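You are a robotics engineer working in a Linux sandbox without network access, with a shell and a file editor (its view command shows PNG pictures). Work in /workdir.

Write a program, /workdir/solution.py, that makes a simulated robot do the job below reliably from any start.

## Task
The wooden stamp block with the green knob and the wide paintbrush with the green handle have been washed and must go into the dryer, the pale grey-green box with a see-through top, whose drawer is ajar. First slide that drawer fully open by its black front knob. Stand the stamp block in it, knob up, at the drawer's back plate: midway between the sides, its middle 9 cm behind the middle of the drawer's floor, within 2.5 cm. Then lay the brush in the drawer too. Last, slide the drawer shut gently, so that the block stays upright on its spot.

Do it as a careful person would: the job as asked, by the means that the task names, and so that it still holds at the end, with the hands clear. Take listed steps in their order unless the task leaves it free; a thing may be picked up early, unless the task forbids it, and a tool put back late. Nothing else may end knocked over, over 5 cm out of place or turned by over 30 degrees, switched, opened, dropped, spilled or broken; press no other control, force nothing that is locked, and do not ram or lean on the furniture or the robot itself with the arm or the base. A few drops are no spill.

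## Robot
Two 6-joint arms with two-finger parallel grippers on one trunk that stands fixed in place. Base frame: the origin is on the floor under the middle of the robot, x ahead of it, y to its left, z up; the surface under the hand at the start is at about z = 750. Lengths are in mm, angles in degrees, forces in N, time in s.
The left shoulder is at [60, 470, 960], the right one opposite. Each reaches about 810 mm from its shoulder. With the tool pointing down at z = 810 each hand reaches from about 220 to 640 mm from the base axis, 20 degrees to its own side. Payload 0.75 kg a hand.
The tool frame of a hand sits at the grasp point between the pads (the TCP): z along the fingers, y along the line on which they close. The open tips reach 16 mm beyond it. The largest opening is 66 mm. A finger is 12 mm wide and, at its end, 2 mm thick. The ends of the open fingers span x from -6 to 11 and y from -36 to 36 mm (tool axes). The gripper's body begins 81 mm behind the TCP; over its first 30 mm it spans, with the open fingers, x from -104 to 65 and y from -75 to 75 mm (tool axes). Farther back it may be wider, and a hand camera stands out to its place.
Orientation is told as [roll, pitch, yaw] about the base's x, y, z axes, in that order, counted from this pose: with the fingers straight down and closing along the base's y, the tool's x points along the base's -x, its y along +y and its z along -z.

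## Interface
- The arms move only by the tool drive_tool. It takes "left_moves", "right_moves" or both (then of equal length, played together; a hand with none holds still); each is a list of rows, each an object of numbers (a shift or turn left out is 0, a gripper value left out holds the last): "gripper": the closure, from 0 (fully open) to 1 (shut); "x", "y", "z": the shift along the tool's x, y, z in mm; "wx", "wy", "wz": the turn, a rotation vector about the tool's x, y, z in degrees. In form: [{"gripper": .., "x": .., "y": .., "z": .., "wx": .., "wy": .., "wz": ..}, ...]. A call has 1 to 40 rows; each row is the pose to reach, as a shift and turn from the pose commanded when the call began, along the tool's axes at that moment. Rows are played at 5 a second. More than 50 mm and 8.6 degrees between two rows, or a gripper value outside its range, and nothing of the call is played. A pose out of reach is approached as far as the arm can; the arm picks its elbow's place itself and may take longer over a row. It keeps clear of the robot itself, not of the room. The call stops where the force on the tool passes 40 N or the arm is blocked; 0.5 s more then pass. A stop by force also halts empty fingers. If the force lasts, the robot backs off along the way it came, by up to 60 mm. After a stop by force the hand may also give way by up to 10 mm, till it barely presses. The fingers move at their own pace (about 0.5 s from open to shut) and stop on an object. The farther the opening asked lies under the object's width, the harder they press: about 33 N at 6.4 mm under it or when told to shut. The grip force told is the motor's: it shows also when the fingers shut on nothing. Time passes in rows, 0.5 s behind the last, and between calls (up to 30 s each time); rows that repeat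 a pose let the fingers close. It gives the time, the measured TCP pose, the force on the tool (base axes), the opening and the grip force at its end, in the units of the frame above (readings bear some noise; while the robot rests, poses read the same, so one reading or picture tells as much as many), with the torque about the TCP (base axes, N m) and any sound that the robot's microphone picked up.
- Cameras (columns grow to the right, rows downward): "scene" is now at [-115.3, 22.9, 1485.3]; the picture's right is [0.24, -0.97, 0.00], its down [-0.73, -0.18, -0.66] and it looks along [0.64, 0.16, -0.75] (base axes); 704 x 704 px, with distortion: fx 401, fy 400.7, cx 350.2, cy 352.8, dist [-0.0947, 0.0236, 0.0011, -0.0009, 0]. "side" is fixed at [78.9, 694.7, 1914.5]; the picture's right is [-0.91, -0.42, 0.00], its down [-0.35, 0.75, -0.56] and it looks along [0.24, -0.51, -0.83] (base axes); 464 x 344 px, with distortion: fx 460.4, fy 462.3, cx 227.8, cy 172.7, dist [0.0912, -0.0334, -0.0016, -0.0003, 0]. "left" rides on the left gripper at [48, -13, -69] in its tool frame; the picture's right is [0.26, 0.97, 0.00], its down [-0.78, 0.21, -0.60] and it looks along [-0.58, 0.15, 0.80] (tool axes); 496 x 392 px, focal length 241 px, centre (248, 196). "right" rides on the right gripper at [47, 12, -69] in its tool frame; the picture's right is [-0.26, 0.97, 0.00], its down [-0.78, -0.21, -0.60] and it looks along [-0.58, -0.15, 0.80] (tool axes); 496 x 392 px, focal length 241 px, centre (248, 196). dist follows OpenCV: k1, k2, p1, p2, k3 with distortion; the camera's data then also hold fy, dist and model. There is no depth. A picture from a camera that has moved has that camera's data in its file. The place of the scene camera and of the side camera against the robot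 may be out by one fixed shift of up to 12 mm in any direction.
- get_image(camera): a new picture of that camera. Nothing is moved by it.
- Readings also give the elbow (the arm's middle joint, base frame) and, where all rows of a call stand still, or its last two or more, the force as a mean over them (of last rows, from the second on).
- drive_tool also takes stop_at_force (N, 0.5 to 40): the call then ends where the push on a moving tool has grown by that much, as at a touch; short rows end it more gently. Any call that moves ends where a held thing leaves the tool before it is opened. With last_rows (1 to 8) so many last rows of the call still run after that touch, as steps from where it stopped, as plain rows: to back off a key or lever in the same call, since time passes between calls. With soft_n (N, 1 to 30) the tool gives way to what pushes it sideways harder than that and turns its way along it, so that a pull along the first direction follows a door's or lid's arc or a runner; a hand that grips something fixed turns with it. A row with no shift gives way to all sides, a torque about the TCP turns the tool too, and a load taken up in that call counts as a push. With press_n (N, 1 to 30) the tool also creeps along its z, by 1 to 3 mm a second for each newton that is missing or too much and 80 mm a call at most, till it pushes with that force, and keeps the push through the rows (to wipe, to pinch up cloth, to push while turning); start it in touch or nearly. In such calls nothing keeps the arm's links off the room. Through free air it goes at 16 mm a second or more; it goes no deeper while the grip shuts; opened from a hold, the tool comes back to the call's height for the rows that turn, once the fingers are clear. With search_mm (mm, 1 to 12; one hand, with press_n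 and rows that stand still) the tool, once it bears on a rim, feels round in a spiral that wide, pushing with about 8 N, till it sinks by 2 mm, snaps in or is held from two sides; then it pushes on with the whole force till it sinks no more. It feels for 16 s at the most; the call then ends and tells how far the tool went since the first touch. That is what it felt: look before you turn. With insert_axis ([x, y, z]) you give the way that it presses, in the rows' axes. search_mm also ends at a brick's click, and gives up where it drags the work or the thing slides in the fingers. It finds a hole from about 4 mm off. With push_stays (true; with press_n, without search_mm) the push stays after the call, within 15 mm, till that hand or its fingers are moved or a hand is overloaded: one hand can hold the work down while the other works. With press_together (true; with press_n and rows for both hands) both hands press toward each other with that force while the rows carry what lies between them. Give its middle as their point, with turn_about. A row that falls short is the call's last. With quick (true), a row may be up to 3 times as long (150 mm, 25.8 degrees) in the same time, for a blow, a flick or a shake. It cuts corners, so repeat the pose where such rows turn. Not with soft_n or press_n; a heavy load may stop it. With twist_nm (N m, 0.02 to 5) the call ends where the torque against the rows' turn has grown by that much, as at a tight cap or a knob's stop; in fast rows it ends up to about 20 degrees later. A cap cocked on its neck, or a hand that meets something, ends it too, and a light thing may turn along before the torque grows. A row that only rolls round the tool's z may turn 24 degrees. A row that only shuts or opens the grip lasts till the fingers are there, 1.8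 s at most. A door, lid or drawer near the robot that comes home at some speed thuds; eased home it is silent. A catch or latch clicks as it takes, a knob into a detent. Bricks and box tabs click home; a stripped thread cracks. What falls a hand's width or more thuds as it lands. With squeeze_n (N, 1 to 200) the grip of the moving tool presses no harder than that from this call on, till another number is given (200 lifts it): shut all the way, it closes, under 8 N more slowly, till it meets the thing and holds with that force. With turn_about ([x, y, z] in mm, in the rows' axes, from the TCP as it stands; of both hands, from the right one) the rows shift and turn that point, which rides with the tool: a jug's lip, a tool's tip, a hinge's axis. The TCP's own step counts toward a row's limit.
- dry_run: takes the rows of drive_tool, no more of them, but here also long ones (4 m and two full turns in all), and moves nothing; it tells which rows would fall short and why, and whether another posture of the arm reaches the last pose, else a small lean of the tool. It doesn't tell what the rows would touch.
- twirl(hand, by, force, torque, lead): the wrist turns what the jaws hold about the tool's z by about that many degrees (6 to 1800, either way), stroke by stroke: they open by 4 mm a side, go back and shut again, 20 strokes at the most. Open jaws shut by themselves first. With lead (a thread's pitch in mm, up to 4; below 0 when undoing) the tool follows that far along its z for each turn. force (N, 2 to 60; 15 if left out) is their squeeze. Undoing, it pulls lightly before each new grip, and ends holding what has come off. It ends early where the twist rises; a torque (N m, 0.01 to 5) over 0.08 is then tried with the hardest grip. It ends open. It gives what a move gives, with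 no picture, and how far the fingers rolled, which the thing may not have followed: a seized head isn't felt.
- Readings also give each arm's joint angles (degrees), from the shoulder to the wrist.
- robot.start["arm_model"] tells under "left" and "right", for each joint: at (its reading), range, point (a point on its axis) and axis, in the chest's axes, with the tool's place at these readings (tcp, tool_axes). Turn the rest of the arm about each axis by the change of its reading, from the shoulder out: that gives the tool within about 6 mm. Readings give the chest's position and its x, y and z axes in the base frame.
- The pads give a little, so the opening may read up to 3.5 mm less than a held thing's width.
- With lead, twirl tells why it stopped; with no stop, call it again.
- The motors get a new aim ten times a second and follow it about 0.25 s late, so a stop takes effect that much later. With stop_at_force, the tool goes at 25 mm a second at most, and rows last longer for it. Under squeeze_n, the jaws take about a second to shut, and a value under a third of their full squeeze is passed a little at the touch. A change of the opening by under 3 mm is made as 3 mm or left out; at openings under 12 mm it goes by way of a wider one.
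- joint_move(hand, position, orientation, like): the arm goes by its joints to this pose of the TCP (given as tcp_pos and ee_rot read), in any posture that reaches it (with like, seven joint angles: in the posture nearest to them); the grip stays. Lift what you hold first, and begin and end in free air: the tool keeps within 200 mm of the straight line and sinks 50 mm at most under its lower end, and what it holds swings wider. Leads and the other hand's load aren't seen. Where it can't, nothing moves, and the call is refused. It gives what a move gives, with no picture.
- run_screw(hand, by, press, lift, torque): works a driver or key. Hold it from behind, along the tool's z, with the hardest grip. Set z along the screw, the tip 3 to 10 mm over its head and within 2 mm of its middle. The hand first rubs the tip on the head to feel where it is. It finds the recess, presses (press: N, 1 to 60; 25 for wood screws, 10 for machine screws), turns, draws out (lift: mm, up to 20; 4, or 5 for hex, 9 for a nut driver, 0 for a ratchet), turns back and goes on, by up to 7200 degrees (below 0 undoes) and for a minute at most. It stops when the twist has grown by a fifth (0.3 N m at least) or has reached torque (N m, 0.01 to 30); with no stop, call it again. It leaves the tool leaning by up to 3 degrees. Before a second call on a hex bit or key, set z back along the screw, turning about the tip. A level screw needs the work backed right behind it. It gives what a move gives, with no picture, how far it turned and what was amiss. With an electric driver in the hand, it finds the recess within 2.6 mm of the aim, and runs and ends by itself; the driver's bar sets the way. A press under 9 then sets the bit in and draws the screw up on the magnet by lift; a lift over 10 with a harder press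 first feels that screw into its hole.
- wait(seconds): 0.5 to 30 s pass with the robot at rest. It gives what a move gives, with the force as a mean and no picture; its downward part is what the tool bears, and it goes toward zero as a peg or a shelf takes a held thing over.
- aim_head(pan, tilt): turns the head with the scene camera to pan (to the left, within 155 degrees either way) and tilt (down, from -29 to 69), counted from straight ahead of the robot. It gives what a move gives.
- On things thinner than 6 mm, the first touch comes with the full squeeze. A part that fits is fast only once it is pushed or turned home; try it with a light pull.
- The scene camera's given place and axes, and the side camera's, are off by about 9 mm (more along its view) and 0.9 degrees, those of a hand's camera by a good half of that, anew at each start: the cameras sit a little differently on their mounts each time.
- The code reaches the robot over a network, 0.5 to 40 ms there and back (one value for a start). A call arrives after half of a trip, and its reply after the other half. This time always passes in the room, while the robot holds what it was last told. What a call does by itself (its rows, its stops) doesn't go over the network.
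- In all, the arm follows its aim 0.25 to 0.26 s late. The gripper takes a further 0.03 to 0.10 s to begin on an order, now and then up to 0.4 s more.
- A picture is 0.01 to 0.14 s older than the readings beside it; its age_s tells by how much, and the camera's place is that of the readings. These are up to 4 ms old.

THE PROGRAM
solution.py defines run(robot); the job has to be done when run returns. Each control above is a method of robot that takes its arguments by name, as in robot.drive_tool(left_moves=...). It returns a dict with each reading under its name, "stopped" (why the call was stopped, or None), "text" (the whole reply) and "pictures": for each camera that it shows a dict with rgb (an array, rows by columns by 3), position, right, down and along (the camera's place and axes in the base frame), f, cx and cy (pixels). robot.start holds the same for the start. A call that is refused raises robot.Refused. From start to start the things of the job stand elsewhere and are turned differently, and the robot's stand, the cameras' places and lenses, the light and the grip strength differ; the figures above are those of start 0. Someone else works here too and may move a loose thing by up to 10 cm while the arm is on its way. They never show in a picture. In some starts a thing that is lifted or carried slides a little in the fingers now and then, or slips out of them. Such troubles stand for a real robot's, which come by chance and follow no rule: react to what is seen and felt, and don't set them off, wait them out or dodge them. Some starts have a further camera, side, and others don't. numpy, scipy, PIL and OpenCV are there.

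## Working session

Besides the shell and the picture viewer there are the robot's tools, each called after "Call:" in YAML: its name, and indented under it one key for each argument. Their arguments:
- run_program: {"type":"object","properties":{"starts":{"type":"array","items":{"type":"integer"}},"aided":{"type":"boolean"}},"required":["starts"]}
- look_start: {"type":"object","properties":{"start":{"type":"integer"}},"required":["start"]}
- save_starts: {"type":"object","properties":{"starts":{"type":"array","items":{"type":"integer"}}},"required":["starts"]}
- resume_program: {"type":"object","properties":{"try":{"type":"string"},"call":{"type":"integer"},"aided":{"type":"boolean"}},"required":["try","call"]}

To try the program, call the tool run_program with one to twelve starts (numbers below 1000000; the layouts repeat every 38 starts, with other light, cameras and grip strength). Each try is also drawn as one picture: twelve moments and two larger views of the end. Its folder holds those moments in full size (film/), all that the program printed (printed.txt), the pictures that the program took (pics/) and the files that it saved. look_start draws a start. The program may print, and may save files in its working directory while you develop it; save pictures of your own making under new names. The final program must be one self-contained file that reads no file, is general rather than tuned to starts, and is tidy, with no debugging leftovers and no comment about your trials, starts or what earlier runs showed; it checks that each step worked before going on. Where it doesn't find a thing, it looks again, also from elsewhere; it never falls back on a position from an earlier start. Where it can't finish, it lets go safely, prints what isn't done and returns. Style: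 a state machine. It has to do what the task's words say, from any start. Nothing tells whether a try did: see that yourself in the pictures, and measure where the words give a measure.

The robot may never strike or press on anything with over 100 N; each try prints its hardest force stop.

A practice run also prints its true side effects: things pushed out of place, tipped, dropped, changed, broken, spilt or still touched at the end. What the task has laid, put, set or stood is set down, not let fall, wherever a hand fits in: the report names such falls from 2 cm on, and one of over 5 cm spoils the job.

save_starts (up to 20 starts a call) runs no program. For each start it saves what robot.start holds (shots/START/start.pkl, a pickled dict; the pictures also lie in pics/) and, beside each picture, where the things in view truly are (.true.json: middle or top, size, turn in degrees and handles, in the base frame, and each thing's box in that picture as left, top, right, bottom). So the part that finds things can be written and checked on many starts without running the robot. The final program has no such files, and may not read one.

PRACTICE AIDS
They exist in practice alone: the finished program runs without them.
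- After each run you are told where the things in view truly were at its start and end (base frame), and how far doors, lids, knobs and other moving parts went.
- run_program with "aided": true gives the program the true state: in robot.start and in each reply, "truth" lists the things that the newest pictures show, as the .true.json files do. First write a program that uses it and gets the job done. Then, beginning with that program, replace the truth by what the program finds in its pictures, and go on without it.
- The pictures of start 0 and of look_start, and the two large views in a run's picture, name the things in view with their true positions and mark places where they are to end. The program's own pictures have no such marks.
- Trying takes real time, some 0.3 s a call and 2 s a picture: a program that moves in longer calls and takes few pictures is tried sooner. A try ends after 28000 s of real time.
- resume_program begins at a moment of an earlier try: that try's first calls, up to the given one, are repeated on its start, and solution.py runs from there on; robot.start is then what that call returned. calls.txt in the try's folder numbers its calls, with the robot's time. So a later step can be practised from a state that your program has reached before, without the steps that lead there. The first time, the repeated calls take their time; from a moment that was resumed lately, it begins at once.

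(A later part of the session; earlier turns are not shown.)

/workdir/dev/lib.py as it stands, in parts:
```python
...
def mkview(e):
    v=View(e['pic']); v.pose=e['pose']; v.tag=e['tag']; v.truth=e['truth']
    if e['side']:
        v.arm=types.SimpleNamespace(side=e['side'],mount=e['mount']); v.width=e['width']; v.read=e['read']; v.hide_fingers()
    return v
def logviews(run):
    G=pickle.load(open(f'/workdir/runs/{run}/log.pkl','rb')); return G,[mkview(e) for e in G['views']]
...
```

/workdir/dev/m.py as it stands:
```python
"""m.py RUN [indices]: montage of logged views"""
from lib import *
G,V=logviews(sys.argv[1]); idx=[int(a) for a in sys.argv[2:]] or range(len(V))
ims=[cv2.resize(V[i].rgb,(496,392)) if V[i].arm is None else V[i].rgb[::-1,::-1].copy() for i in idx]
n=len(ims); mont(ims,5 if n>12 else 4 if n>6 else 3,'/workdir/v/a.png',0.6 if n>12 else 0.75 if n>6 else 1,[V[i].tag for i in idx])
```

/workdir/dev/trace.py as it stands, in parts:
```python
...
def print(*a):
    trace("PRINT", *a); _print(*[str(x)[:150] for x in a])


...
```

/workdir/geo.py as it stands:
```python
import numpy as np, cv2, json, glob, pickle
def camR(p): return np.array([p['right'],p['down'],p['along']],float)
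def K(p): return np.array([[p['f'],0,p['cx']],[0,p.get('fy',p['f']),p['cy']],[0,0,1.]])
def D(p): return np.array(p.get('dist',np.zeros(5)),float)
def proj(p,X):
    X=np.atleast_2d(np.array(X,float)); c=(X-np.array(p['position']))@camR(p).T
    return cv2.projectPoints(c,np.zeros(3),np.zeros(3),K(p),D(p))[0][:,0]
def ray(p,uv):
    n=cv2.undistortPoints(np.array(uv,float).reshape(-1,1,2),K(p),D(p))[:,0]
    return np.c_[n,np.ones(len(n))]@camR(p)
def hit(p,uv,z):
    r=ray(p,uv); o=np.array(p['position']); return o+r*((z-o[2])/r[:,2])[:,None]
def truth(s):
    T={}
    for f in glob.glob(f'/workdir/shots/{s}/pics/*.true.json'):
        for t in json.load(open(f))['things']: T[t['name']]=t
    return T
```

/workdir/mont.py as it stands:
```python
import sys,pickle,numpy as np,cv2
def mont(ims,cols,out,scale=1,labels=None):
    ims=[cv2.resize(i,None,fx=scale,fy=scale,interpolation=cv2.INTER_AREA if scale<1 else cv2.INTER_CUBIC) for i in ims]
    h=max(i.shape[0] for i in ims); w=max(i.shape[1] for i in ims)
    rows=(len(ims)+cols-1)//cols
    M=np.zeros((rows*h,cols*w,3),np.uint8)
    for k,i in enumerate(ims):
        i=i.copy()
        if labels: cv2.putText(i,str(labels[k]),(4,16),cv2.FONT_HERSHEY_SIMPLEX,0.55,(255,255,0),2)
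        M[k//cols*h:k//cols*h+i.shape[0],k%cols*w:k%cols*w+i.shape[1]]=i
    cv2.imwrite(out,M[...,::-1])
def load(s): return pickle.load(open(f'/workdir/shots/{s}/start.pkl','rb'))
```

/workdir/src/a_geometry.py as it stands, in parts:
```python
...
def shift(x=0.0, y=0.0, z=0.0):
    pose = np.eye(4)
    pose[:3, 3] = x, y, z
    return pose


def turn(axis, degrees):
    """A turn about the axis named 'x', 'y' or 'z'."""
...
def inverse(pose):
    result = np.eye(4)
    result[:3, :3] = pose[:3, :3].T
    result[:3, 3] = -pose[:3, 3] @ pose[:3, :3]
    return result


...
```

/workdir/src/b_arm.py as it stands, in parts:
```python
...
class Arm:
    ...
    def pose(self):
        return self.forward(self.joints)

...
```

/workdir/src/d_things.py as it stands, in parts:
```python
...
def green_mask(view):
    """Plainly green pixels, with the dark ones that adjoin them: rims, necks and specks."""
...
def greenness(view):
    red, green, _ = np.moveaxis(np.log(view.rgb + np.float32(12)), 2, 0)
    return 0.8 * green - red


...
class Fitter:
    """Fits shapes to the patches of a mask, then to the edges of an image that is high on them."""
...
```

```bash
cd /workdir/dev && python3 m.py 016_start2 48 49 52 53 54 55 56 57 58 59 60 61; python3 - <<'E'
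from lib import *
G,V=logviews('016_start2')
for i,e in enumerate(G['views']):
    if 44<i<80:
        T={t['name']:t for t in e['truth']}; print(i,e['tag'].split()[1],e['side'],round(e['opening']),T.get('dryer drawer',{}).get('now'),T.get('wide brush',{}).get('centre'),T.get('rubber stamp',{}).get('centre'))
E
```

```text
45 PICK_UP right 205 205.0 [279.0, -158.0, 756.0] [662.0, 133.0, 800.0]
46 PICK_UP right 205 205.0 [283.0, -155.0, 826.0] [662.0, 133.0, 800.0]
47 SET_DOWN right 205 205.0 [306.0, -80.0, 814.0] [662.0, 133.0, 800.0]
48 SET_DOWN right 205 205.0 [305.0, -79.0, 756.0] [662.0, 133.0, 800.0]
49 LAY_BRUSH left 205 205.0 [305.0, -79.0, 756.0] [662.0, 133.0, 800.0]
50 LAY_BRUSH left 205 205.0 [305.0, -79.0, 756.0] [662.0, 133.0, 800.0]
51 PICK_UP left 205 205.0 [305.0, -79.0, 756.0] [662.0, 133.0, 800.0]
52 PICK_UP left 205 205.0 [305.0, -79.0, 756.0] [662.0, 133.0, 800.0]
53 PICK_UP left 205 205.0 [309.0, -73.0, 806.0] [662.0, 133.0, 800.0]
54 SET_DOWN left 205 101.3 [559.0, 127.0, 840.0] [765.0, 133.0, 800.0]
55 RECOVER left 205 82.3 [579.0, 127.0, 840.0] [784.0, 133.0, 800.0]
56 SET_DOWN left 205 88.7 [560.0, 139.0, 827.0] [778.0, 133.0, 800.0]
57 SET_DOWN left 205 69.1 [566.0, 138.0, 781.0] [797.0, 133.0, 800.0]
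58 LAY_BRUSH left 205 58.2 [566.0, 136.0, 756.0] [807.0, 133.0, 800.0]
59 CLEAR_WAY left 64 58.2 [566.0, 136.0, 756.0] [807.0, 133.0, 800.0]
60 CLEAR_WAY left 64 58.2 [566.0, 136.0, 756.0] [807.0, 133.0, 800.0]
61 CLEAR_WAY None 64 58.2 [566.0, 136.0, 756.0] [807.0, 133.0, 800.0]
62 CLEAR_WAY left 64 58.2 [566.0, 136.0, 756.0] [807.0, 133.0, 800.0]
63 CLEAR_WAY None 64 58.2 [566.0, 136.0, 756.0] [807.0, 133.0, 800.0]
64 PICK_UP left 64 58.2 [566.0, 136.0, 756.0] [807.0, 133.0, 800.0]
65 PICK_UP left 64 58.2 [566.0, 136.0, 756.0] [807.0, 133.0, 800.0]
66 PICK_UP left 64 52.0 [566.0, 136.0, 828.0] [813.0, 133.0, 800.0]
67 SET_DOWN left 64 52.0 [301.0, -23.0, 820.0] [813.0, 133.0, 800.0]
68 SET_DOWN left 64 52.0 [301.0, -26.0, 756.0] [813.0, 133.0, 800.0]
69 CLEAR_WAY left 64 52.0 [301.0, -26.0, 756.0] [813.0, 133.0, 800.0]
70 OPEN_DRAWER left 64 52.0 [301.0, -26.0, 756.0] [813.0, 133.0, 800.0]
71 OPEN_DRAWER left 204 205.0 [301.0, -26.0, 756.0] [659.0, 134.0, 800.0]
72 STAND_STAMP left 205 205.0 [301.0, -26.0, 756.0] [659.0, 134.0, 800.0]
73 STAND_STAMP left 205 205.0 [301.0, -26.0, 756.0] [659.0, 134.0, 800.0]
74 LAY_BRUSH left 205 205.0 [301.0, -26.0, 756.0] [659.0, 134.0, 800.0]
75 LAY_BRUSH left 205 205.0 [301.0, -26.0, 756.0] [659.0, 134.0, 800.0]
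76 PICK_UP left 205 205.0 [301.0, -26.0, 756.0] [659.0, 134.0, 800.0]
77 PICK_UP left 205 205.0 [301.0, -26.0, 756.0] [659.0, 134.0, 800.0]
78 PICK_UP left 205 205.0 [301.0, -27.0, 828.0] [659.0, 134.0, 800.0]
79 SET_DOWN left 205 205.0 [559.0, 136.0, 837.0] [659.0, 134.0, 800.0]
```

View /workdir/v/a.png

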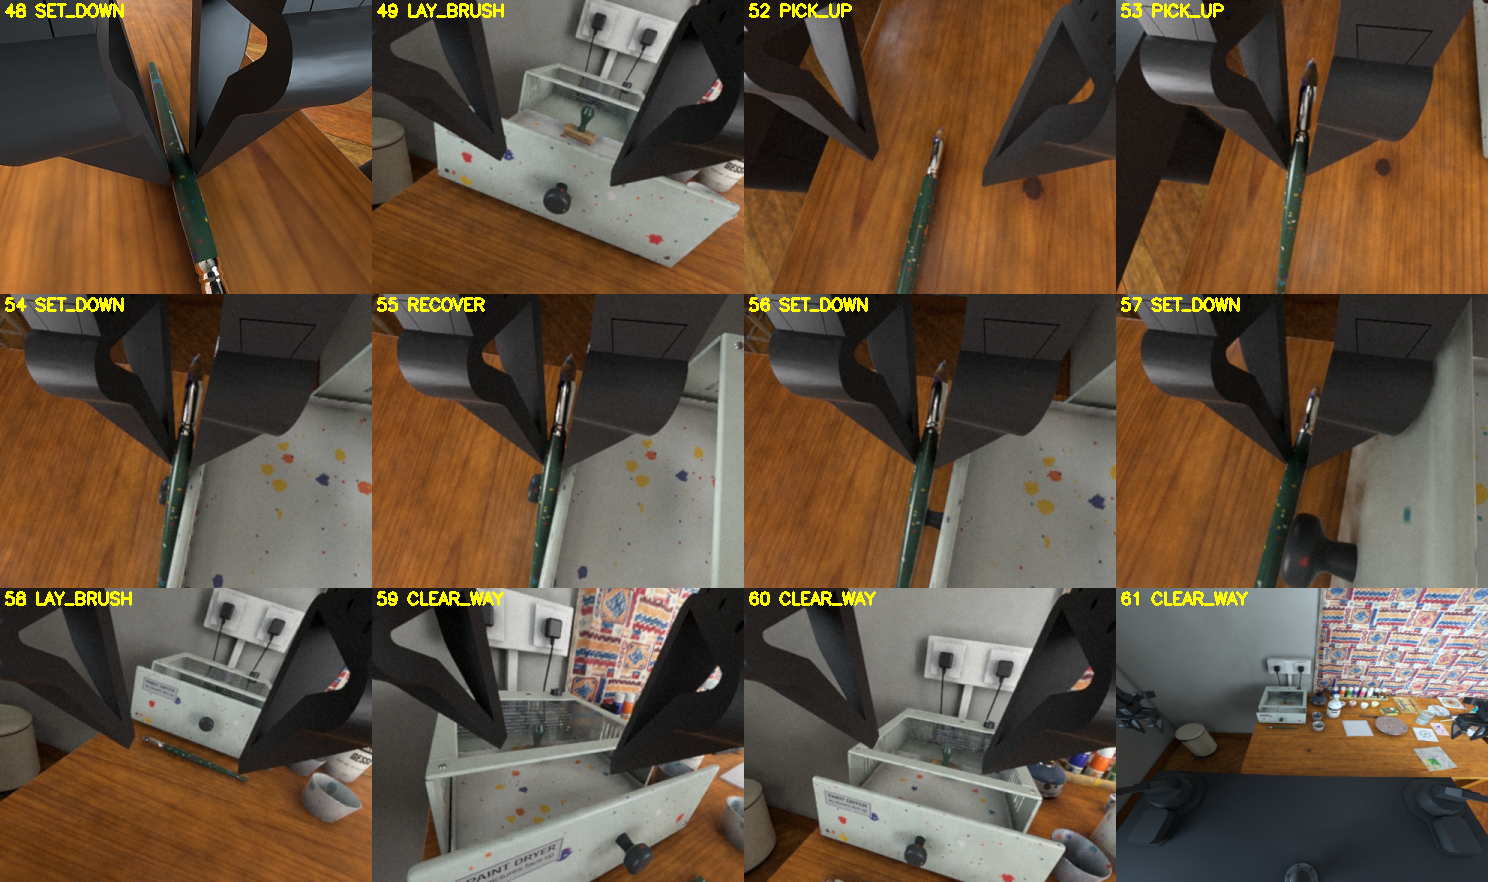

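```bash
cd /workdir/dev && python3 - <<'E'
from lib import *
G,V=logviews('016_start2')
for i in (53,54):
    e=G['views'][i]; print([t for t in e['truth'] if 'brush' in t['name']], e['hand'][:3,3]); print(e['held'][1])
E
sed -n '/^class View/,/^def fit_mount/p' ../src/c_dryer.py
```

```text
[{'name': 'wide brush', 'centre': [309.0, -73.0, 806.0], 'size': [185.0, 12.0, 12.0], 'yaw': 88.0, 'tilt': 41, 'foot_top_z': [747.0, 865.0]}] [313.69 -37.77 836.51]
[[-0.36  0.    0.93 -9.05]
 [ 0.    1.    0.   -0.  ]
 [-0.93  0.   -0.36 32.2 ]
 [ 0.    0.    0.    1.  ]]
[{'name': 'wide brush', 'centre': [559.0, 127.0, 840.0], 'size': [185.0, 12.0, 12.0], 'yaw': 89.0, 'tilt': 37, 'foot_top_z': [786.0, 893.0]}] [560.99 168.92 868.75]
[[-0.36  0.    0.93 -9.05]
 [ 0.    1.    0.   -0.  ]
 [-0.93  0.   -0.36 32.2 ]
 [ 0.    0.    0.    1.  ]]
class View:
    """A picture with its lens and the camera's pose (x right, y down, z along)."""

    def __init__(self, picture, arm=None):
        self.rgb, self.arm = picture["rgb"], arm
        self.smooth = cv2.GaussianBlur(self.rgb.astype(np.float32), (0, 0), 0.8)
        self.focal = np.array([picture["f"], picture.get("fy", picture["f"])])
        self.centre = np.array([picture["cx"], picture["cy"]]) - 0.5
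        self.dist = np.array(picture.get("dist", np.zeros(5)), float)
        self.told = camera_pose(picture["position"], picture["right"], picture["along"])
        self.pose = self.told
        self.clear = np.ones(self.rgb.shape[:2], np.uint8)
        if arm:
            self.read, self.width = arm.read, arm.width

    def hide_fingers(self):
        for finger in finger_edges(self.width, (0, 35, 70, 95)):
            finger[2, 3] = finger[2, 2]
            outline = cv2.convexHull(self.project(finger.reshape(-1, 3), self.arm.mount)
                                     .round().astype(np.int32))
            cv2.fillConvexPoly(self.clear, outline, 0)
            cv2.polylines(self.clear, [outline], True, 0, 7)

    def without(self, solids):
        """This view with what lies behind the solids, each a convex set of points, left out."""
        view = copy.copy(self)
        view.clear = self.clear.copy()
        for points in solids:
            ahead = points[unit(apply(inverse(self.pose), points))[:, 2] > 0.1]
            if len(ahead) > 2:
                outline = cv2.convexHull(self.project(ahead).round().astype(np.int32))
                cv2.fillConvexPoly(view.clear, outline, 0)
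        return view

    def project(self, points, pose=None):
        local = apply(inverse(self.pose if pose is None else pose), points)
        flat = np.clip(local[..., :2] / np.maximum(local[..., 2:], 1), -20, 20)
        r2 = np.minimum((flat ** 2).sum(-1, keepdims=True), 3)
        k1, k2, p1, p2 = self.dist[:4]
        skew = np.array([p2, p1])
        flat = flat * (1 + k1 * r2 + k2 * r2 * r2 + 2 * (flat @ skew)[..., None]) + skew * r2
        return flat * self.focal + self.centre

    def rays(self, pixels):
        flat = (np.array(pixels, float).reshape(-1, 1, 2) - self.centre) / self.focal
        flat = cv2.undistortPoints(flat, np.eye(3), self.dist)[:, 0]
        return unit(np.c_[flat, np.ones(len(flat))]) @ self.pose[:3, :3].T

    def on_level(self, pixels, z):
        rays, eye = self.rays(pixels), self.pose[:3, 3]
        return eye + rays * (z - eye[2]) / np.minimum(rays[:, 2:], -0.01)

    def shows(self, pixels):
        """Which pixels lie in the picture and clear of the hand's own fingers."""
        size = np.array(self.clear.shape[::-1])
        index = np.clip(np.round(pixels), 0, size - 1).astype(int)
        inside = ((pixels > 2) & (pixels < size - 3)).all(-1)
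        return inside & (self.clear[index[..., 1], index[..., 0]] > 0)


def sample(image, pixels):
    return map_coordinates(image, [pixels[..., 1], pixels[..., 0]], order=1, mode="nearest")


@dataclass
class Edges:
    """Points on a model's edges, the edges' directions, and the way to their brighter side."""
    points: np.ndarray
    along: np.ndarray
    brighter: np.ndarray

    @classmethod
    def of(cls, lines):
        parts = [(np.linspace(a, b, count), np.tile(unit(np.subtract(b, a)), (count, 1)),
                  np.tile(brighter, (count, 1))) for a, b, brighter, count in lines]
        return cls(*(np.vstack(column) for column in zip(*parts)))

    def draw(self, view, pose):
        """The points' pixels, and the edges' normals there, toward the brighter side."""
        pixels = view.project(self.points, pose)
        normals = unit(view.project(self.points + self.along, pose) - pixels)[:, ::-1] * (-1, 1)
        toward = view.project(self.points + self.brighter, pose) - pixels
        return pixels, normals * np.sign((normals * toward).sum(1))[:, None]

    def match(self, view, image, pose, reach, least):
        """Per point: whether a step in brightness lies within reach, where, and its normal."""
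        pixels, normals = self.draw(view, pose)
        steps = np.arange(-reach - 1, reach + 1.01, 0.5)
        profile = sample(image, pixels[:, None] + normals[:, None] * steps[:, None])
        steps = steps[2:-2]
        rise = (profile[:, 4:] - profile[:, :-4]) / (profile.max(1)[:, None] + 25)
        rise *= 1 - 0.4 * (steps / reach) ** 2
        rows, best = np.arange(len(rise)), np.clip(rise.argmax(1), 1, len(steps) - 2)
        before, peak, after = (rise[rows, best + k] for k in (-1, 0, 1))
        fine = np.clip((before - after) / np.minimum(before - 2 * peak + after, -1e-9) / 2, -1, 1)
        return peak > least, pixels + normals * (steps[best] + fine / 2)[:, None], normals


# ---------------------------------------------------------------- the dryer
# The dryer's frame lies on the desk under the middle of the housing's front:
# x points into the housing, y to its left.

DESK_Z = 750.0
DRAWER_TRAVEL = 205.0
KNOB = np.array([-23.5, 0.0, 58.0])
KNOB_RADIUS = 12.0
PLATE_FRONT, PLATE_BACK, PLATE_HALF, PLATE_LOW, PLATE_TOP = -6.8, -1.0, 134.2, 9.6, 102.0
HOUSING_DEPTH, HOUSING_HALF, HOUSING_TOP = 270.0, 135.0, 104.0
WINDOW_FRONT, WINDOW_BACK, WINDOW_HALF = 21.0, 199.3, 114.1
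PLATE_POINTS = 88


def dryer_edges(opening, eye):
    """The pale front plate's outline, then the edges of the housing's top, seen from eye."""
    front, back, top = PLATE_FRONT - opening, PLATE_BACK - opening, HOUSING_TOP
    end = PLATE_HALF - 6
    lines = [((front, -end, PLATE_LOW), (front, end, PLATE_LOW), UP, 30),
             ((back, -end, PLATE_TOP), (back, end, PLATE_TOP), -UP, 30)]
    for side in (1, -1):
        x, y = back if eye[1] * side > PLATE_HALF else front, side * PLATE_HALF
        lines.append(((x, y, PLATE_LOW + 6), (x, y, PLATE_TOP - 6), (0, -side, 0), 14))
    for side in (1, -1):
        y = side * WINDOW_HALF
        lines.append(((WINDOW_FRONT + 6, y, top), (WINDOW_BACK - 6, y, top), (0, side, 0), 14))
        if eye[1] * side < HOUSING_HALF:
            y = side * HOUSING_HALF
            lines.append(((6, y, top), (HOUSING_DEPTH - 6, y, top), (0, -side, 0), 14))
    for x, z, brighter in ((0, PLATE_TOP, UP), (WINDOW_FRONT, top, (-1, 0, 0)),
                           (WINDOW_BACK, top, (1, 0, 0)), (HOUSING_DEPTH, top, (-1, 0, 0))):
        lines.append(((x, 6 - WINDOW_HALF, z), (x, WINDOW_HALF - 6, z), brighter, 14))
    return Edges.of(lines)


def match_dryer(view, pose, opening, reach):
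    """Matches the dryer's edges for a camera at pose in the dryer's frame."""
    eye = pose[:3, 3]
    edges = dryer_edges(opening, eye)
    found, pixels, normals = edges.match(view, view.smooth[..., 2], pose, reach, 0.04)
    on_plate = np.arange(len(found)) < PLATE_POINTS
    part = (-opening - 3 - eye[0]) / (edges.points[:, 0] - eye[0] + 1e-9)
    crossing = eye + (edges.points - eye) * part[:, None]
    hidden = (~on_plate & (part > 0) & (part < 1) & (np.abs(crossing[:, 1]) < PLATE_HALF)
              & (crossing[:, 2] < PLATE_TOP + 5))
    shown = view.shows(view.project(edges.points, pose)) & ~hidden
    use = found & shown
    return edges.points[use], pixels[use], normals[use], on_plate[use], shown.sum()


@dataclass
class Sighting:
    """The dryer as one picture shows it."""
    view: View
    pose: np.ndarray      # the camera in the dryer's frame
    opening: float
    weight: np.ndarray    # whitens a gap from that pose
    plate_hits: int
    housing_hits: int
    share: float          # of the edge points in sight, those that fit


def fit_dryer(view, guess, opening, doubt, reaches, start=np.zeros(7)):
    """Fits the camera's pose and the drawer's opening; doubt is (mm, degrees, mm of opening)."""
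    spread, x = np.repeat(doubt, (3, 3, 1)), start
    for reach in reaches:
        points, pixels, normals, on_plate, shown = match_dryer(
            view, guess @ nudge(x[:6]), opening + x[6], reach)
        if len(points) < 30:
            return None
        points[on_plate, 0] += x[6]

        def residuals(x):
            moved = points - np.outer(on_plate, (x[6], 0, 0))
            misses = view.project(moved, guess @ nudge(x[:6])) - pixels
            return (misses * normals).sum(1), x / spread

        x, misfits, information = solve(residuals, x, reach / 4, 3)
    hits = np.abs(misfits) < 0.8
    slack = np.diag(np.repeat((1.2, 0.15), 3) ** 2)
    weight = np.linalg.cholesky(np.linalg.inv(2 * np.linalg.inv(information)[:6, :6] + slack)).T
    return Sighting(view, guess @ nudge(x[:6]), opening + x[6], weight,
                    hits[on_plate].sum(), hits[~on_plate].sum(), hits.sum() / shown)


def dark_spots(view, radius):
    """Pixels at which a dark disc of that radius lies on a pale ground, the clearest first."""
    size = int(radius * 2.2) + 1
    distance = np.hypot(*np.mgrid[-size:size + 1, -size:size + 1]) / radius
    disc, ring = (distance < 0.75) * 1.0, ((distance > 1.4) & (distance < 2.1)) * 1.0
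    score = (cv2.filter2D(view.smooth[..., 2], -1, ring / ring.sum())
             - 1.4 * cv2.filter2D(view.smooth.max(2), -1, disc / disc.sum())) * view.clear
    peaks = np.argwhere((score == cv2.dilate(score, np.ones((size, size)))) & (score > 5))
    return peaks[np.argsort(-score[tuple(peaks.T)])][:, ::-1].astype(float)


def best_sighting(sightings):
    good = [s for s in sightings
            if s and s.plate_hits >= 35 and s.housing_hits >= 20 and s.share > 0.55]
    return max(good, key=lambda s: s.plate_hits + s.housing_hits, default=None)


def search_dryer(view):
    """Looks all over a picture from the head for the black knob within the dryer's edges."""
    spots = dark_spots(view, KNOB_RADIUS * view.focal[0] / 950)
    knobs = view.on_level(spots, DESK_Z + KNOB[2]) if len(spots) else []
    trials = []
    for knob in [knob for knob in knobs if np.hypot(*knob[:2]) < 1100][:8]:
        facing = heading(knob - view.pose[:3, 3])
        for yaw, opening in itertools.product(facing + np.arange(-72, 73, 4), range(10, 210, 20)):
            dryer = shift(*knob) @ turn("z", yaw) @ shift(*(-KNOB + (opening, 0, 0)))
            guess = inverse(dryer) @ view.pose
            trials.append((len(match_dryer(view, guess, opening, 2.5)[0]), guess, opening))
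    trials.sort(key=lambda trial: -trial[0])
    return best_sighting(fit_dryer(view, guess, opening, (30, 3, 30), (6, 4, 3, 2, 2))
                         for _, guess, opening in trials[:12])


def sight_dryer(view, dryer, opening, opening_doubt=3.0):
    """Finds the dryer in a picture whose camera may be several degrees off."""
    guess = inverse(dryer) @ view.pose
    knob = apply(inverse(guess), KNOB - (opening, 0, 0))
    starts = [np.zeros(7)]
    spots = dark_spots(view, KNOB_RADIUS * view.focal[0] / np.linalg.norm(knob))
    rays = view.rays(spots) @ view.pose[:3, :3] if len(spots) else []
    for ray in [ray for ray in rays if ray @ unit(knob) > np.cos(np.radians(16))][:2]:
        onto = np.degrees(np.cross(ray, unit(knob)))
        for roll, nearer in itertools.product((0, -5, 5), (0, -18, 18)):
            starts.append(np.r_[unit(knob) * nearer, onto + unit(knob) * roll, 0])
    return best_sighting(fit_dryer(view, guess, opening, (20, 6, opening_doubt),
                                   (9, 6, 4, 3, 2.5), start) for start in starts)


# ---------------------------------------------------------------- self-calibration

def fit_mount(views):
```

```bash
cd /workdir/dev && cat > slides.py <<'E'
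from lib import *
runs=[p for a in sys.argv[1:] for p in sorted(glob.glob('/workdir/runs/'+a+'*')) if os.path.exists(p+'/log.pkl')]
n=0
for run in runs:
    G=pickle.load(open(run+'/log.pkl','rb')); cur=[]
    for i,e in enumerate(G['views']+[dict(held=None)]):
        if e['held'] and e['side']:
            nm={'stamp':'rubber stamp','brush':'wide brush'}[e['held'][0]]; t=[t for t in e['truth'] or [] if t['name']==nm]
            p=e['hand']@inverse(e['held'][1]); bel=np.degrees(np.arccos(p[2,2])) if nm[0]=='r' else abs(np.degrees(np.arcsin(p[2,2])))
            if t: cur.append((i,e['held'][0],t[0].get('tilt',0),round(bel),round(e['held'][1][2,3]),e['width']))
        elif cur:
            n+=1
            if max(abs(c[2]-c[3]) for c in cur)>6: print(os.path.basename(run),cur[0][1],'gripz',cur[0][4],[(c[0],c[2],c[3],c[5]) for c in cur])
            cur=[]
print(n,'carries')
E
python3 slides.py 010 011 012 013 015 016 | cut -c1-200; grep -h "g1.00" ../runs/015*/trace.txt | grep OPEN_DR | awk '{printf "%s ", $NF}'
```

```text
010_start1 brush gripz -3 [(27, 39, 2, 10.6), (28, 39, 2, 10.6), (29, 40, 1, 10.6)]
010_start4 brush gripz 7 [(35, 26, 1, 10.8), (36, 26, 2, 10.8), (37, 25, 1, 10.8)]
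010_start5 brush gripz -3 [(33, 9, 1, 10.5), (34, 9, 2, 10.5), (35, 10, 1, 10.5)]
010_start5 brush gripz 4 [(40, 9, 1, 10.2), (41, 9, 1, 10.2), (42, 8, 1, 10.2)]
010_start6 brush gripz 6 [(27, 2, 1, 11.0), (28, 14, 1, 11.0), (29, 16, 1, 11.0)]
010_start7 brush gripz -3 [(14, 2, 1, 10.7), (15, 14, 1, 10.7), (16, 14, 2, 10.7)]
010_start7 brush gripz 6 [(34, 20, 2, 10.7), (35, 20, 1, 10.7), (36, 20, 1, 10.7)]
010_start8 brush gripz 31 [(23, 1, 1, 10.5), (24, 15, 1, 10.5), (25, 14, 1, 10.5)]
011_start11 brush gripz -1 [(23, 36, 1, 10.9), (24, 37, 1, 10.9), (25, 36, 2, 10.9)]
011_start3 brush gripz 4 [(27, 61, 1, 10.9), (28, 75, 2, 10.9), (29, 76, 1, 10.9)]
011_start9 brush gripz 4 [(30, 8, 1, 10.8), (31, 8, 1, 10.8), (32, 8, 1, 10.8)]
011_start9 brush gripz 32 [(37, 8, 1, 10.8), (38, 7, 1, 10.8), (39, 8, 1, 10.8)]
012_start15 brush gripz 7 [(30, 12, 1, 10.8), (31, 13, 2, 10.8), (32, 12, 1, 10.8)]
012_start16 brush gripz 6 [(15, 8, 1, 10.8), (16, 8, 1, 10.8), (17, 8, 2, 10.8)]
012_start17 brush gripz -5 [(10, 46, 2, 10.8), (11, 62, 2, 10.8), (12, 62, 2, 10.8)]
012_start17 brush gripz 32 [(31, 62, 1, 10.5), (32, 62, 2, 10.5), (33, 63, 1, 10.5)]
012_start18 brush gripz 6 [(30, 9, 1, 10.7), (31, 9, 1, 10.7), (32, 8, 1, 10.7)]
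012_start19 brush gripz 4 [(30, 43, 1, 10.9), (31, 43, 1, 10.9), (32, 42, 1, 10.9)]
012_start20 brush gripz 7 [(36, 18, 1, 10.9), (37, 19, 1, 10.9), (38, 18, 1, 10.9)]
012_start22 brush gripz 6 [(23, 2, 1, 10.6), (24, 19, 1, 10.6), (25, 17, 1, 10.6)]
012_start23 stamp gripz 0 [(14, 0, 0, 22.2), (15, 10, 1, 21.2), (16, 10, 1, 21.2)]
012_start23 brush gripz 4 [(26, 99, 2, 10.6), (27, 98, 1, 10.6), (28, 99, 1, 10.6)]
012_start24 brush gripz -1 [(40, 23, 2, 10.8), (41, 23, 1, 10.8), (42, 20, 1, 10.8)]
013_start26 brush gripz 4 [(10, 9, 2, 10.7)]
013_start26 brush gripz 4 [(15, 17, 1, 10.7), (16, 17, 1, 10.7), (17, 17, 2, 10.7)]
013_start30 brush gripz 7 [(10, 9, 1, 10.8)]
013_start30 brush gripz 1 [(20, 32, 1, 10.8), (21, 33, 2, 10.8), (22, 32, 2, 10.8)]
013_start30 brush gripz 32 [(47, 30, 1, 10.8), (48, 30, 2, 10.8), (49, 30, 1, 10.8)]
013_start31 brush gripz -1 [(33, 3, 2, 10.7), (34, 17, 2, 10.7), (35, 16, 1, 10.7)]
015_start63 brush gripz -3 [(38, 140, 2, 10.7), (39, 138, 2, 10.7), (40, 138, 1, 10.7)]
015_start63 brush gripz 4 [(45, 127, 2, 10.7), (46, 127, 2, 10.7), (47, 127, 1, 10.7)]
015_start66 brush gripz 4 [(29, 12, 1, 10.6), (30, 12, 1, 10.6), (31, 12, 2, 10.6)]
015_start67 brush gripz -3 [(29, 14, 1, 11.9), (30, 15, 2, 10.8), (31, 15, 1, 10.8)]
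015_start67 brush gripz 4 [(36, 14, 1, 10.8), (37, 14, 2, 10.8), (38, 14, 1, 10.8)]
015_start68 brush gripz 32 [(31, 10, 1, 10.4), (32, 10, 2, 10.4), (33, 9, 1, 10.4)]
015_start72 brush gripz -5 [(35, 51, 2, 10.7), (36, 49, 2, 10.7), (37, 49, 2, 10.7)]
015_start72 brush gripz 32 [(42, 53, 1, 10.7), (43, 53, 2, 10.7), (44, 53, 1, 10.7)]
015_start73 brush gripz -3 [(10, 63, 2, 10.8), (11, 80, 1, 10.8), (12, 80, 1, 10.8)]
015_start73 brush gripz 7 [(31, 85, 1, 10.8), (32, 85, 2, 10.8), (33, 85, 2, 10.8)]
015_start74 brush gripz -5 [(36, 99, 1, 10.7), (37, 83, 1, 10.7), (38, 84, 1, 10.7)]
015_start74 brush gripz 1 [(43, 96, 0, 10.7), (44, 95, 2, 10.7), (45, 96, 1, 10.7)]
015_start75 brush gripz -1 [(23, 11, 1, 10.9), (24, 15, 1, 10.9), (25, 19, 1, 10.9)]
016_start2 brush gripz 4 [(36, 43, 1, 10.8)]
016_start2 brush gripz -3 [(46, 12, 2, 10.8), (47, 12, 1, 10.8), (48, 11, 2, 10.8)]
016_start2 brush gripz 32 [(53, 41, 0, 10.8), (54, 37, 1, 10.8), (55, 33, 3, 10.8), (56, 30, 2, 10.6), (57, 24, 1, 10.8)]
016_start2 brush gripz -1 [(66, 23, 1, 10.8), (67, 38, 2, 10.8), (68, 38, 1, 10.8)]
016_start2 brush gripz 32 [(78, 35, 1, 10.6), (79, 36, 1, 10.6), (80, 36, 1, 10.6)]
016_start26 brush gripz -3 [(40, 19, 1, 10.7), (41, 20, 2, 10.7), (42, 20, 2, 10.7)]
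016_start29 stamp gripz 17 [(34, 102, 81, 21.2), (35, 25, 1, 21.2), (36, 25, 1, 21.2)]
133 carries
33.1 29.9 29.7 33.6 32.9 32.1 32.6 27.4 31.8 24.6 25.9 25.1 28.8 20.9 
```

```bash
cd /workdir/dev && sed -i "s/t\[0\].get('tilt',0),round(bel)/t[0].get('tilt',0) if nm[0]=='r' else round(np.degrees(np.arcsin(min(1,max(0,np.ptp(t[0].get('foot_top_z',[0,0]))-12)\/180)))),round(bel)/; s/>6: print/>4: print/" slides.py && python3 slides.py 010 011 012 013 015 016 | cut -c1-200
```

```text
011_start14 brush gripz -7 [(23, 4, 2, 10.8), (24, 6, 1, 10.8), (25, 0, 2, 10.8)]
012_start23 stamp gripz 0 [(14, 0, 0, 22.2), (15, 10, 1, 21.2), (16, 10, 1, 21.2)]
015_start63 stamp gripz -3 [(14, 5, 0, 21.6), (15, 5, 0, 21.6), (16, 5, 1, 21.6)]
015_start71 stamp gripz -1 [(14, 5, 0, 21.1), (15, 5, 1, 20.9), (16, 5, 1, 20.9)]
016_start2 brush gripz 32 [(53, 36, 0, 10.8), (54, 32, 1, 10.8), (55, 31, 3, 10.8), (56, 18, 2, 10.6), (57, 9, 1, 10.8)]
016_start29 stamp gripz 17 [(34, 102, 81, 21.2), (35, 25, 1, 21.2), (36, 25, 1, 21.2)]
133 carries
```

```bash
cd /workdir/dev && cat > inhand.py <<'E'
from lib import *
import time
def in_hand(view, shape, pose, starts=(0,-30,30)):
    hand = view.pose @ inverse(view.arm.mount)
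    pivot = shift(*pose[:3, 3]) @ shift(*-hand[:3, 3]) @ hand
    rest = inverse(pivot) @ pose
    f = Fitter(view, green_mask(view), greenness(view))
    out=[]
    for s in starts:
        p,g=f.fit(shape, lambda x: pivot @ shift(x[1], x[2], x[3]) @ turn("y", s + x[0]) @ turn("z", x[4]) @ rest, (10, 2, 1, 2, 1.5))
        out.append((g,p,gap(pivot,p@inverse(rest))))
    return out
if __name__=='__main__':
  runs=[p for a in sys.argv[1:] for p in sorted(glob.glob('/workdir/runs/'+a+'*')) if os.path.exists(p+'/log.pkl')]
  for run in runs:
    G=pickle.load(open(run+'/log.pkl','rb')); prev=False
    for i,e in enumerate(G['views']):
        h=bool(e['held'] and e['side']); k=(k+1 if prev else 0) if h else 0; prev=h
        if h and k<2:
            sh=STAMP if e['held'][0]=='stamp' else BRUSH; nm={'stamp':'rubber stamp','brush':'wide brush'}[e['held'][0]]; t=[t for t in e['truth'] or [] if t['name']==nm]
            if not t: continue
            v=mkview(e); v.pose=e['hand']@e['mount']; p=e['hand']@inverse(e['held'][1]); t0=time.time(); o=in_hand(v,sh,p)
            tr=t[0].get('tilt',0) if nm[0]=='r' else np.degrees(np.arcsin(min(1,max(0,np.ptp(t[0].get('foot_top_z',[0,0]))-12)/180)))
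            g,q,six=max(o,key=lambda a:a[0]); est=np.degrees(np.arccos(q[2,2])) if nm[0]=='r' else abs(np.degrees(np.arcsin(q[2,2])))
            print(os.path.basename(run)[2:],i,sh.name,'true %.0f est %.0f g%.2f'%(tr,est,g),six.round(0),' '.join('%.2f/%.0f'%(a[0],a[2][4]) for a in o),'%.1fs'%(time.time()-t0),flush=True)
E
(python3 inhand.py 016_start2 012_start23 011_start14 > /tmp/f1.txt & python3 inhand.py 015_start6 > /tmp/f2.txt; wait); cat /tmp/f1.txt /tmp/f2.txt | sed 's/  */ /g; s/\. / /g' | cut -c1-120
```

```text
6_start2 15 stamp true 2 est 11 g0.86 [-4 1 7 0 11 0.] 0.85/12 0.85/12 0.86/11 0.3s
6_start2 21 stamp true 2 est 11 g0.85 [-4 1 8 0 11 1.] 0.85/11 0.85/11 0.85/11 0.3s
6_start2 22 stamp true 2 est 12 g0.86 [-4 1 9 0 11 0.] 0.85/11 0.86/11 0.85/11 0.3s
6_start2 36 brush true 5 est 8 g0.00 [-8 3 10 -0 -6 1.] 0.00/-6 0.00/-8 0.00/-8 0.5s
6_start2 46 brush true 2 est 3 g0.94 [ 1 2 16 -0 -5 2.] 0.93/-4 0.94/-5 0.92/-15 0.5s
6_start2 47 brush true 2 est 5 g0.93 [ 1 3 15 -0 -6 1.] 0.92/-18 0.93/-6 0.93/-6 0.5s
6_start2 53 brush true 36 est 33 g0.95 [-15 2 21 0 -33 -1.] 0.95/-35 0.94/-34 0.95/-33 0.3s
6_start2 54 brush true 32 est 33 g0.86 [-14 2 20 -0 -34 1.] 0.84/-38 0.86/-34 0.84/-37 0.4s
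6_start2 66 brush true 3 est 3 g0.80 [ 0 1 6 -0 2 -0.] 0.79/-3 0.00/-10 0.80/2 0.3s
6_start2 67 brush true 4 est 1 g0.87 [ 0 1 7 0 -1 -0.] 0.00/-11 0.00/-10 0.87/-1 0.3s
6_start2 78 brush true 2 est 4 g0.95 [-7 1 5 -0 5 -2.] 0.95/5 0.95/5 0.95/4 0.4s
6_start2 79 brush true 3 est 5 g0.91 [-7 2 7 -0 6 -2.] 0.91/4 0.91/6 0.91/4 0.4s
6_start25 14 stamp true 2 est 9 g0.83 [-2 0 2 -0 6 -8.] 0.82/9 0.83/6 0.83/7 0.4s
6_start26 10 brush true 2 est 5 g0.95 [-1 0 3 -0 -4 1.] 0.95/-4 0.95/-4 0.95/-6 0.4s
6_start26 15 brush true 2 est 7 g0.95 [ 1 0 2 -0 -6 2.] 0.95/-4 0.95/-6 0.95/-6 0.4s
6_start26 16 brush true 2 est 4 g0.95 [-1 0 2 -0 -2 1.] 0.95/-2 0.95/-4 0.94/-8 0.4s
6_start26 26 stamp true 1 est 11 g0.72 [-8 2 15 -0 10 -5.] 0.72/10 0.69/-1 0.72/13 0.4s
6_start26 31 stamp true 2 est 15 g0.73 [-8 3 14 -1 14 -8.] 0.72/18 0.73/14 0.72/19 0.3s
6_start26 32 stamp true 1 est 6 g0.73 [-4 3 12 -0 5 -8.] 0.72/16 0.73/5 0.72/16 0.4s
6_start26 40 brush true 3 est 3 g0.88 [ 8 0 2 -0 -2 1.] 0.75/-1 0.69/-7 0.88/-2 0.5s
6_start26 41 brush true 5 est 1 g0.87 [ 8 1 7 -0 -0 1.] 0.87/-0 0.85/2 0.87/-0 0.5s
6_start28 14 stamp true 2 est 20 g0.72 [-9 4 16 -1 19 -5.] 0.72/19 0.72/30 0.72/20 0.5s
6_start28 19 stamp true 1 est 12 g0.81 [-5 1 4 -0 12 -3.] 0.77/20 0.81/12 0.78/24 0.4s
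6_start28 20 stamp true 1 est 13 g0.65 [-8 4 18 -1 12 -6.] 0.65/12 0.65/-8 0.65/20 0.4s
6_start28 34 brush true 2 est 1 g0.94 [-7 -0 1 0 2 0.] 0.94/-1 0.94/2 0.00/-1 0.4s
6_start28 39 brush true 2 est 7 g0.00 [-1 0 1 -0 -6 2.] 0.00/-6 0.00/19 0.00/0 0.5s
6_start28 40 brush true 2 est 6 g0.00 [-2 0 1 -0 -5 1.] 0.00/-5 0.00/-1 0.00/-5 0.5s
6_start29 14 stamp true 0 est 17 g0.74 [-7 1 11 0 17 0.] 0.74/17 0.72/17 0.74/17 0.3s
6_start29 34 stamp true 102 est 100 g0.96 [-19 10 11 -3 17 -21.] 0.95/19 0.95/19 0.96/17 0.6s
6_start29 35 stamp true 25 est 27 g0.92 [-19 9 12 -4 21 -21.] 0.92/21 0.92/22 0.48/-5 0.5s
6_start29 41 stamp true 1 est 8 g0.92 [-3 1 5 -0 8 -3.] 0.92/8 0.92/7 0.90/15 0.3s
6_start29 42 stamp true 1 est 9 g0.89 [-3 0 6 -0 9 -1.] 0.89/9 0.88/9 0.88/9 0.3s
6_start29 56 brush true 2 est 0 g0.93 [-0 -1 4 -0 -1 0.] 0.93/-2 0.93/-1 0.85/-8 0.4s
6_start29 61 brush true 3 est 12 g0.94 [-19 1 10 -0 13 -1.] 0.94/16 0.92/28 0.94/13 0.6s
6_start29 62 brush true 5 est 19 g0.85 [-31 3 17 -0 20 -3.] 0.85/20 0.80/24 0.84/5 0.6s
2_start23 14 stamp true 0 est 11 g0.82 [-4 1 9 -0 11 -0.] 0.82/12 0.82/12 0.82/11 0.3s
2_start23 15 stamp true 10 est 14 g0.87 [ -3 0 3 -1 10 -15.] 0.87/7 0.87/10 0.87/9 0.4s
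2_start23 26 brush true 3 est 1 g0.88 [-3 2 6 -0 3 -1.] 0.88/-5 0.88/3 0.88/-2 0.4s
2_start23 27 brush true 4 est 10 g0.85 [-1 1 7 -0 -9 1.] 0.84/-11 0.00/-15 0.85/-9 0.4s
1_start14 14 stamp true 2 est 23 g0.75 [-9 2 17 -0 23 -1.] 0.74/26 0.34/-70 0.75/23 0.3s
1_start14 15 stamp true 2 est 21 g0.76 [-8 3 15 -1 20 -6.] 0.75/8 0.76/20 0.75/7 0.3s
1_start14 23 brush true 4 est 1 g0.96 [-3 1 6 -0 -3 0.] 0.95/-4 0.96/-1 0.96/-3 0.3s
1_start14 24 brush true 6 est 0 g0.91 [-4 2 13 -0 -2 1.] 0.90/-2 0.90/-2 0.91/-2 0.4s
5_start63 14 stamp true 5 est 27 g0.71 [-10 4 21 -3 24 -13.] 0.71/24 0.49/34 0.61/20 0.4s
5_start63 15 stamp true 5 est 14 g0.67 [-5 2 14 -1 12 -9.] 0.67/18 0.67/12 0.66/11 0.4s
5_start63 38 brush true 3 est 2 g0.92 [-1 -1 6 0 0 1.] 0.90/-1 0.90/-4 0.92/0 0.3s
5_start63 39 brush true 5 est 1 g0.93 [-1 -0 6 -0 -1 0.] 0.93/-1 0.92/-1 0.92/-2 0.3s
5_start63 45 brush true 3 est 7 g0.00 [ 2 0 0 -0 -5 1.] 0.00/-5 0.00/-9 0.00/-8 0.4s
5_start63 46 brush true 3 est 6 g0.00 [-3 1 0 -0 -4 1.] 0.00/-4 0.00/-4 0.00/-5 0.4s
5_start64 10 brush true 2 est 4 g0.89 [ 5 2 6 -0 6 -1.] 0.00/-1 0.89/22 0.89/6 0.4s
5_start64 11 brush true 2 est 27 g0.91 [-22 5 17 -2 29 -6.] 0.89/9 0.91/29 0.89/9 0.5s
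5_start64 21 stamp true 0 est 16 g0.76 [-7 1 12 -0 16 -1.] 0.76/16 0.76/16 0.76/16 0.2s
5_start64 22 stamp true 0 est 16 g0.73 [-7 1 12 -0 15 -1.] 0.73/15 0.70/-4 0.73/15 0.3s
5_start64 30 brush true 2 est 8 g0.93 [ 5 1 1 -0 -7 1.] 0.00/-6 0.00/3 0.93/-7 0.6s
5_start64 31 brush true 3 est 7 g0.91 [-3 1 3 -0 -5 1.] 0.91/-5 0.00/-12 0.91/-6 0.4s
5_start65 15 stamp true 0 est 7 g0.92 [-1 1 12 -0 7 -0.] 0.92/7 0.92/7 0.92/7 0.3s
5_start65 16 stamp true 1 est 10 g0.85 [-2 1 15 -0 10 -2.] 0.84/11 0.84/12 0.85/10 0.3s
5_start65 25 brush true 2 est 1 g0.93 [-20 3 12 0 -3 -0.] 0.93/3 0.93/-2 0.93/-3 0.4s
5_start65 26 brush true 1 est 1 g0.91 [-25 3 11 -0 0 -1.] 0.89/-11 0.91/-6 0.91/0 0.4s
5_start66 14 stamp true 1 est 6 g0.79 [-2 0 2 0 6 2.] 0.70/19 0.70/19 0.79/6 0.3s
5_start66 15 stamp true 1 est 19 g0.72 [-9 2 16 -0 19 -3.] 0.72/19 0.72/19 0.72/19 0.3s
5_start66 29 brush true 2 est 1 g0.96 [-4 -0 2 -0 1 -0.] 0.96/-1 0.95/-2 0.96/1 0.3s
5_start66 30 brush true 2 est 2 g0.95 [-2 -0 1 0 -1 -1.] 0.95/-1 0.95/-4 0.95/-5 0.2s
5_start66 36 brush true 2 est 9 g0.94 [-17 2 7 -0 10 -2.] 0.94/10 0.94/8 0.94/-4 0.4s
5_start66 37 brush true 2 est 9 g0.92 [-3 1 4 -0 -8 1.] 0.92/-8 0.90/18 0.92/-6 0.3s
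5_start67 14 stamp true 1 est 13 g0.62 [-5 1 8 -0 12 -2.] 0.62/12 0.62/13 0.62/12 0.3s
5_start67 15 stamp true 1 est 7 g0.88 [-2 -0 4 -0 7 -0.] 0.87/7 0.88/7 0.87/7 0.3s
5_start67 29 brush true 4 est 1 g0.93 [-2 -2 8 0 -3 -0.] 0.92/-2 0.90/-8 0.93/-3 0.4s
5_start67 30 brush true 5 est 6 g0.94 [-1 -1 2 0 -8 -2.] 0.94/-8 0.00/-8 0.00/-8 0.3s
5_start67 36 brush true 2 est 15 g0.94 [-24 2 11 -0 17 -2.] 0.93/23 0.94/17 0.00/-3 0.4s
5_start67 37 brush true 3 est 14 g0.90 [-22 2 10 -0 15 -2.] 0.90/15 0.90/15 0.85/16 0.4s
5_start68 10 brush true 2 est 4 g0.93 [-1 0 3 0 -3 -0.] 0.93/-3 0.88/23 0.93/-3 0.3s
5_start68 11 brush true 2 est 9 g0.95 [-17 1 2 -0 10 -1.] 0.93/-2 0.95/10 0.93/-2 0.4s
5_start68 22 stamp true 2 est 4 g0.83 [-3 -0 2 0 3 4.] 0.81/3 0.83/3 0.80/3 0.3s
5_start68 23 stamp true 2 est 7 g0.89 [-3 -0 3 0 5 4.] 0.88/6 0.89/5 0.85/3 0.3s
5_start68 31 brush true 0 est 19 g0.00 [-11 1 5 -0 20 -2.] 0.00/20 0.00/19 0.00/20 0.5s
5_start68 32 brush true 2 est 16 g0.88 [-10 1 6 -0 17 -2.] 0.88/19 0.88/17 0.00/20 0.4s
```

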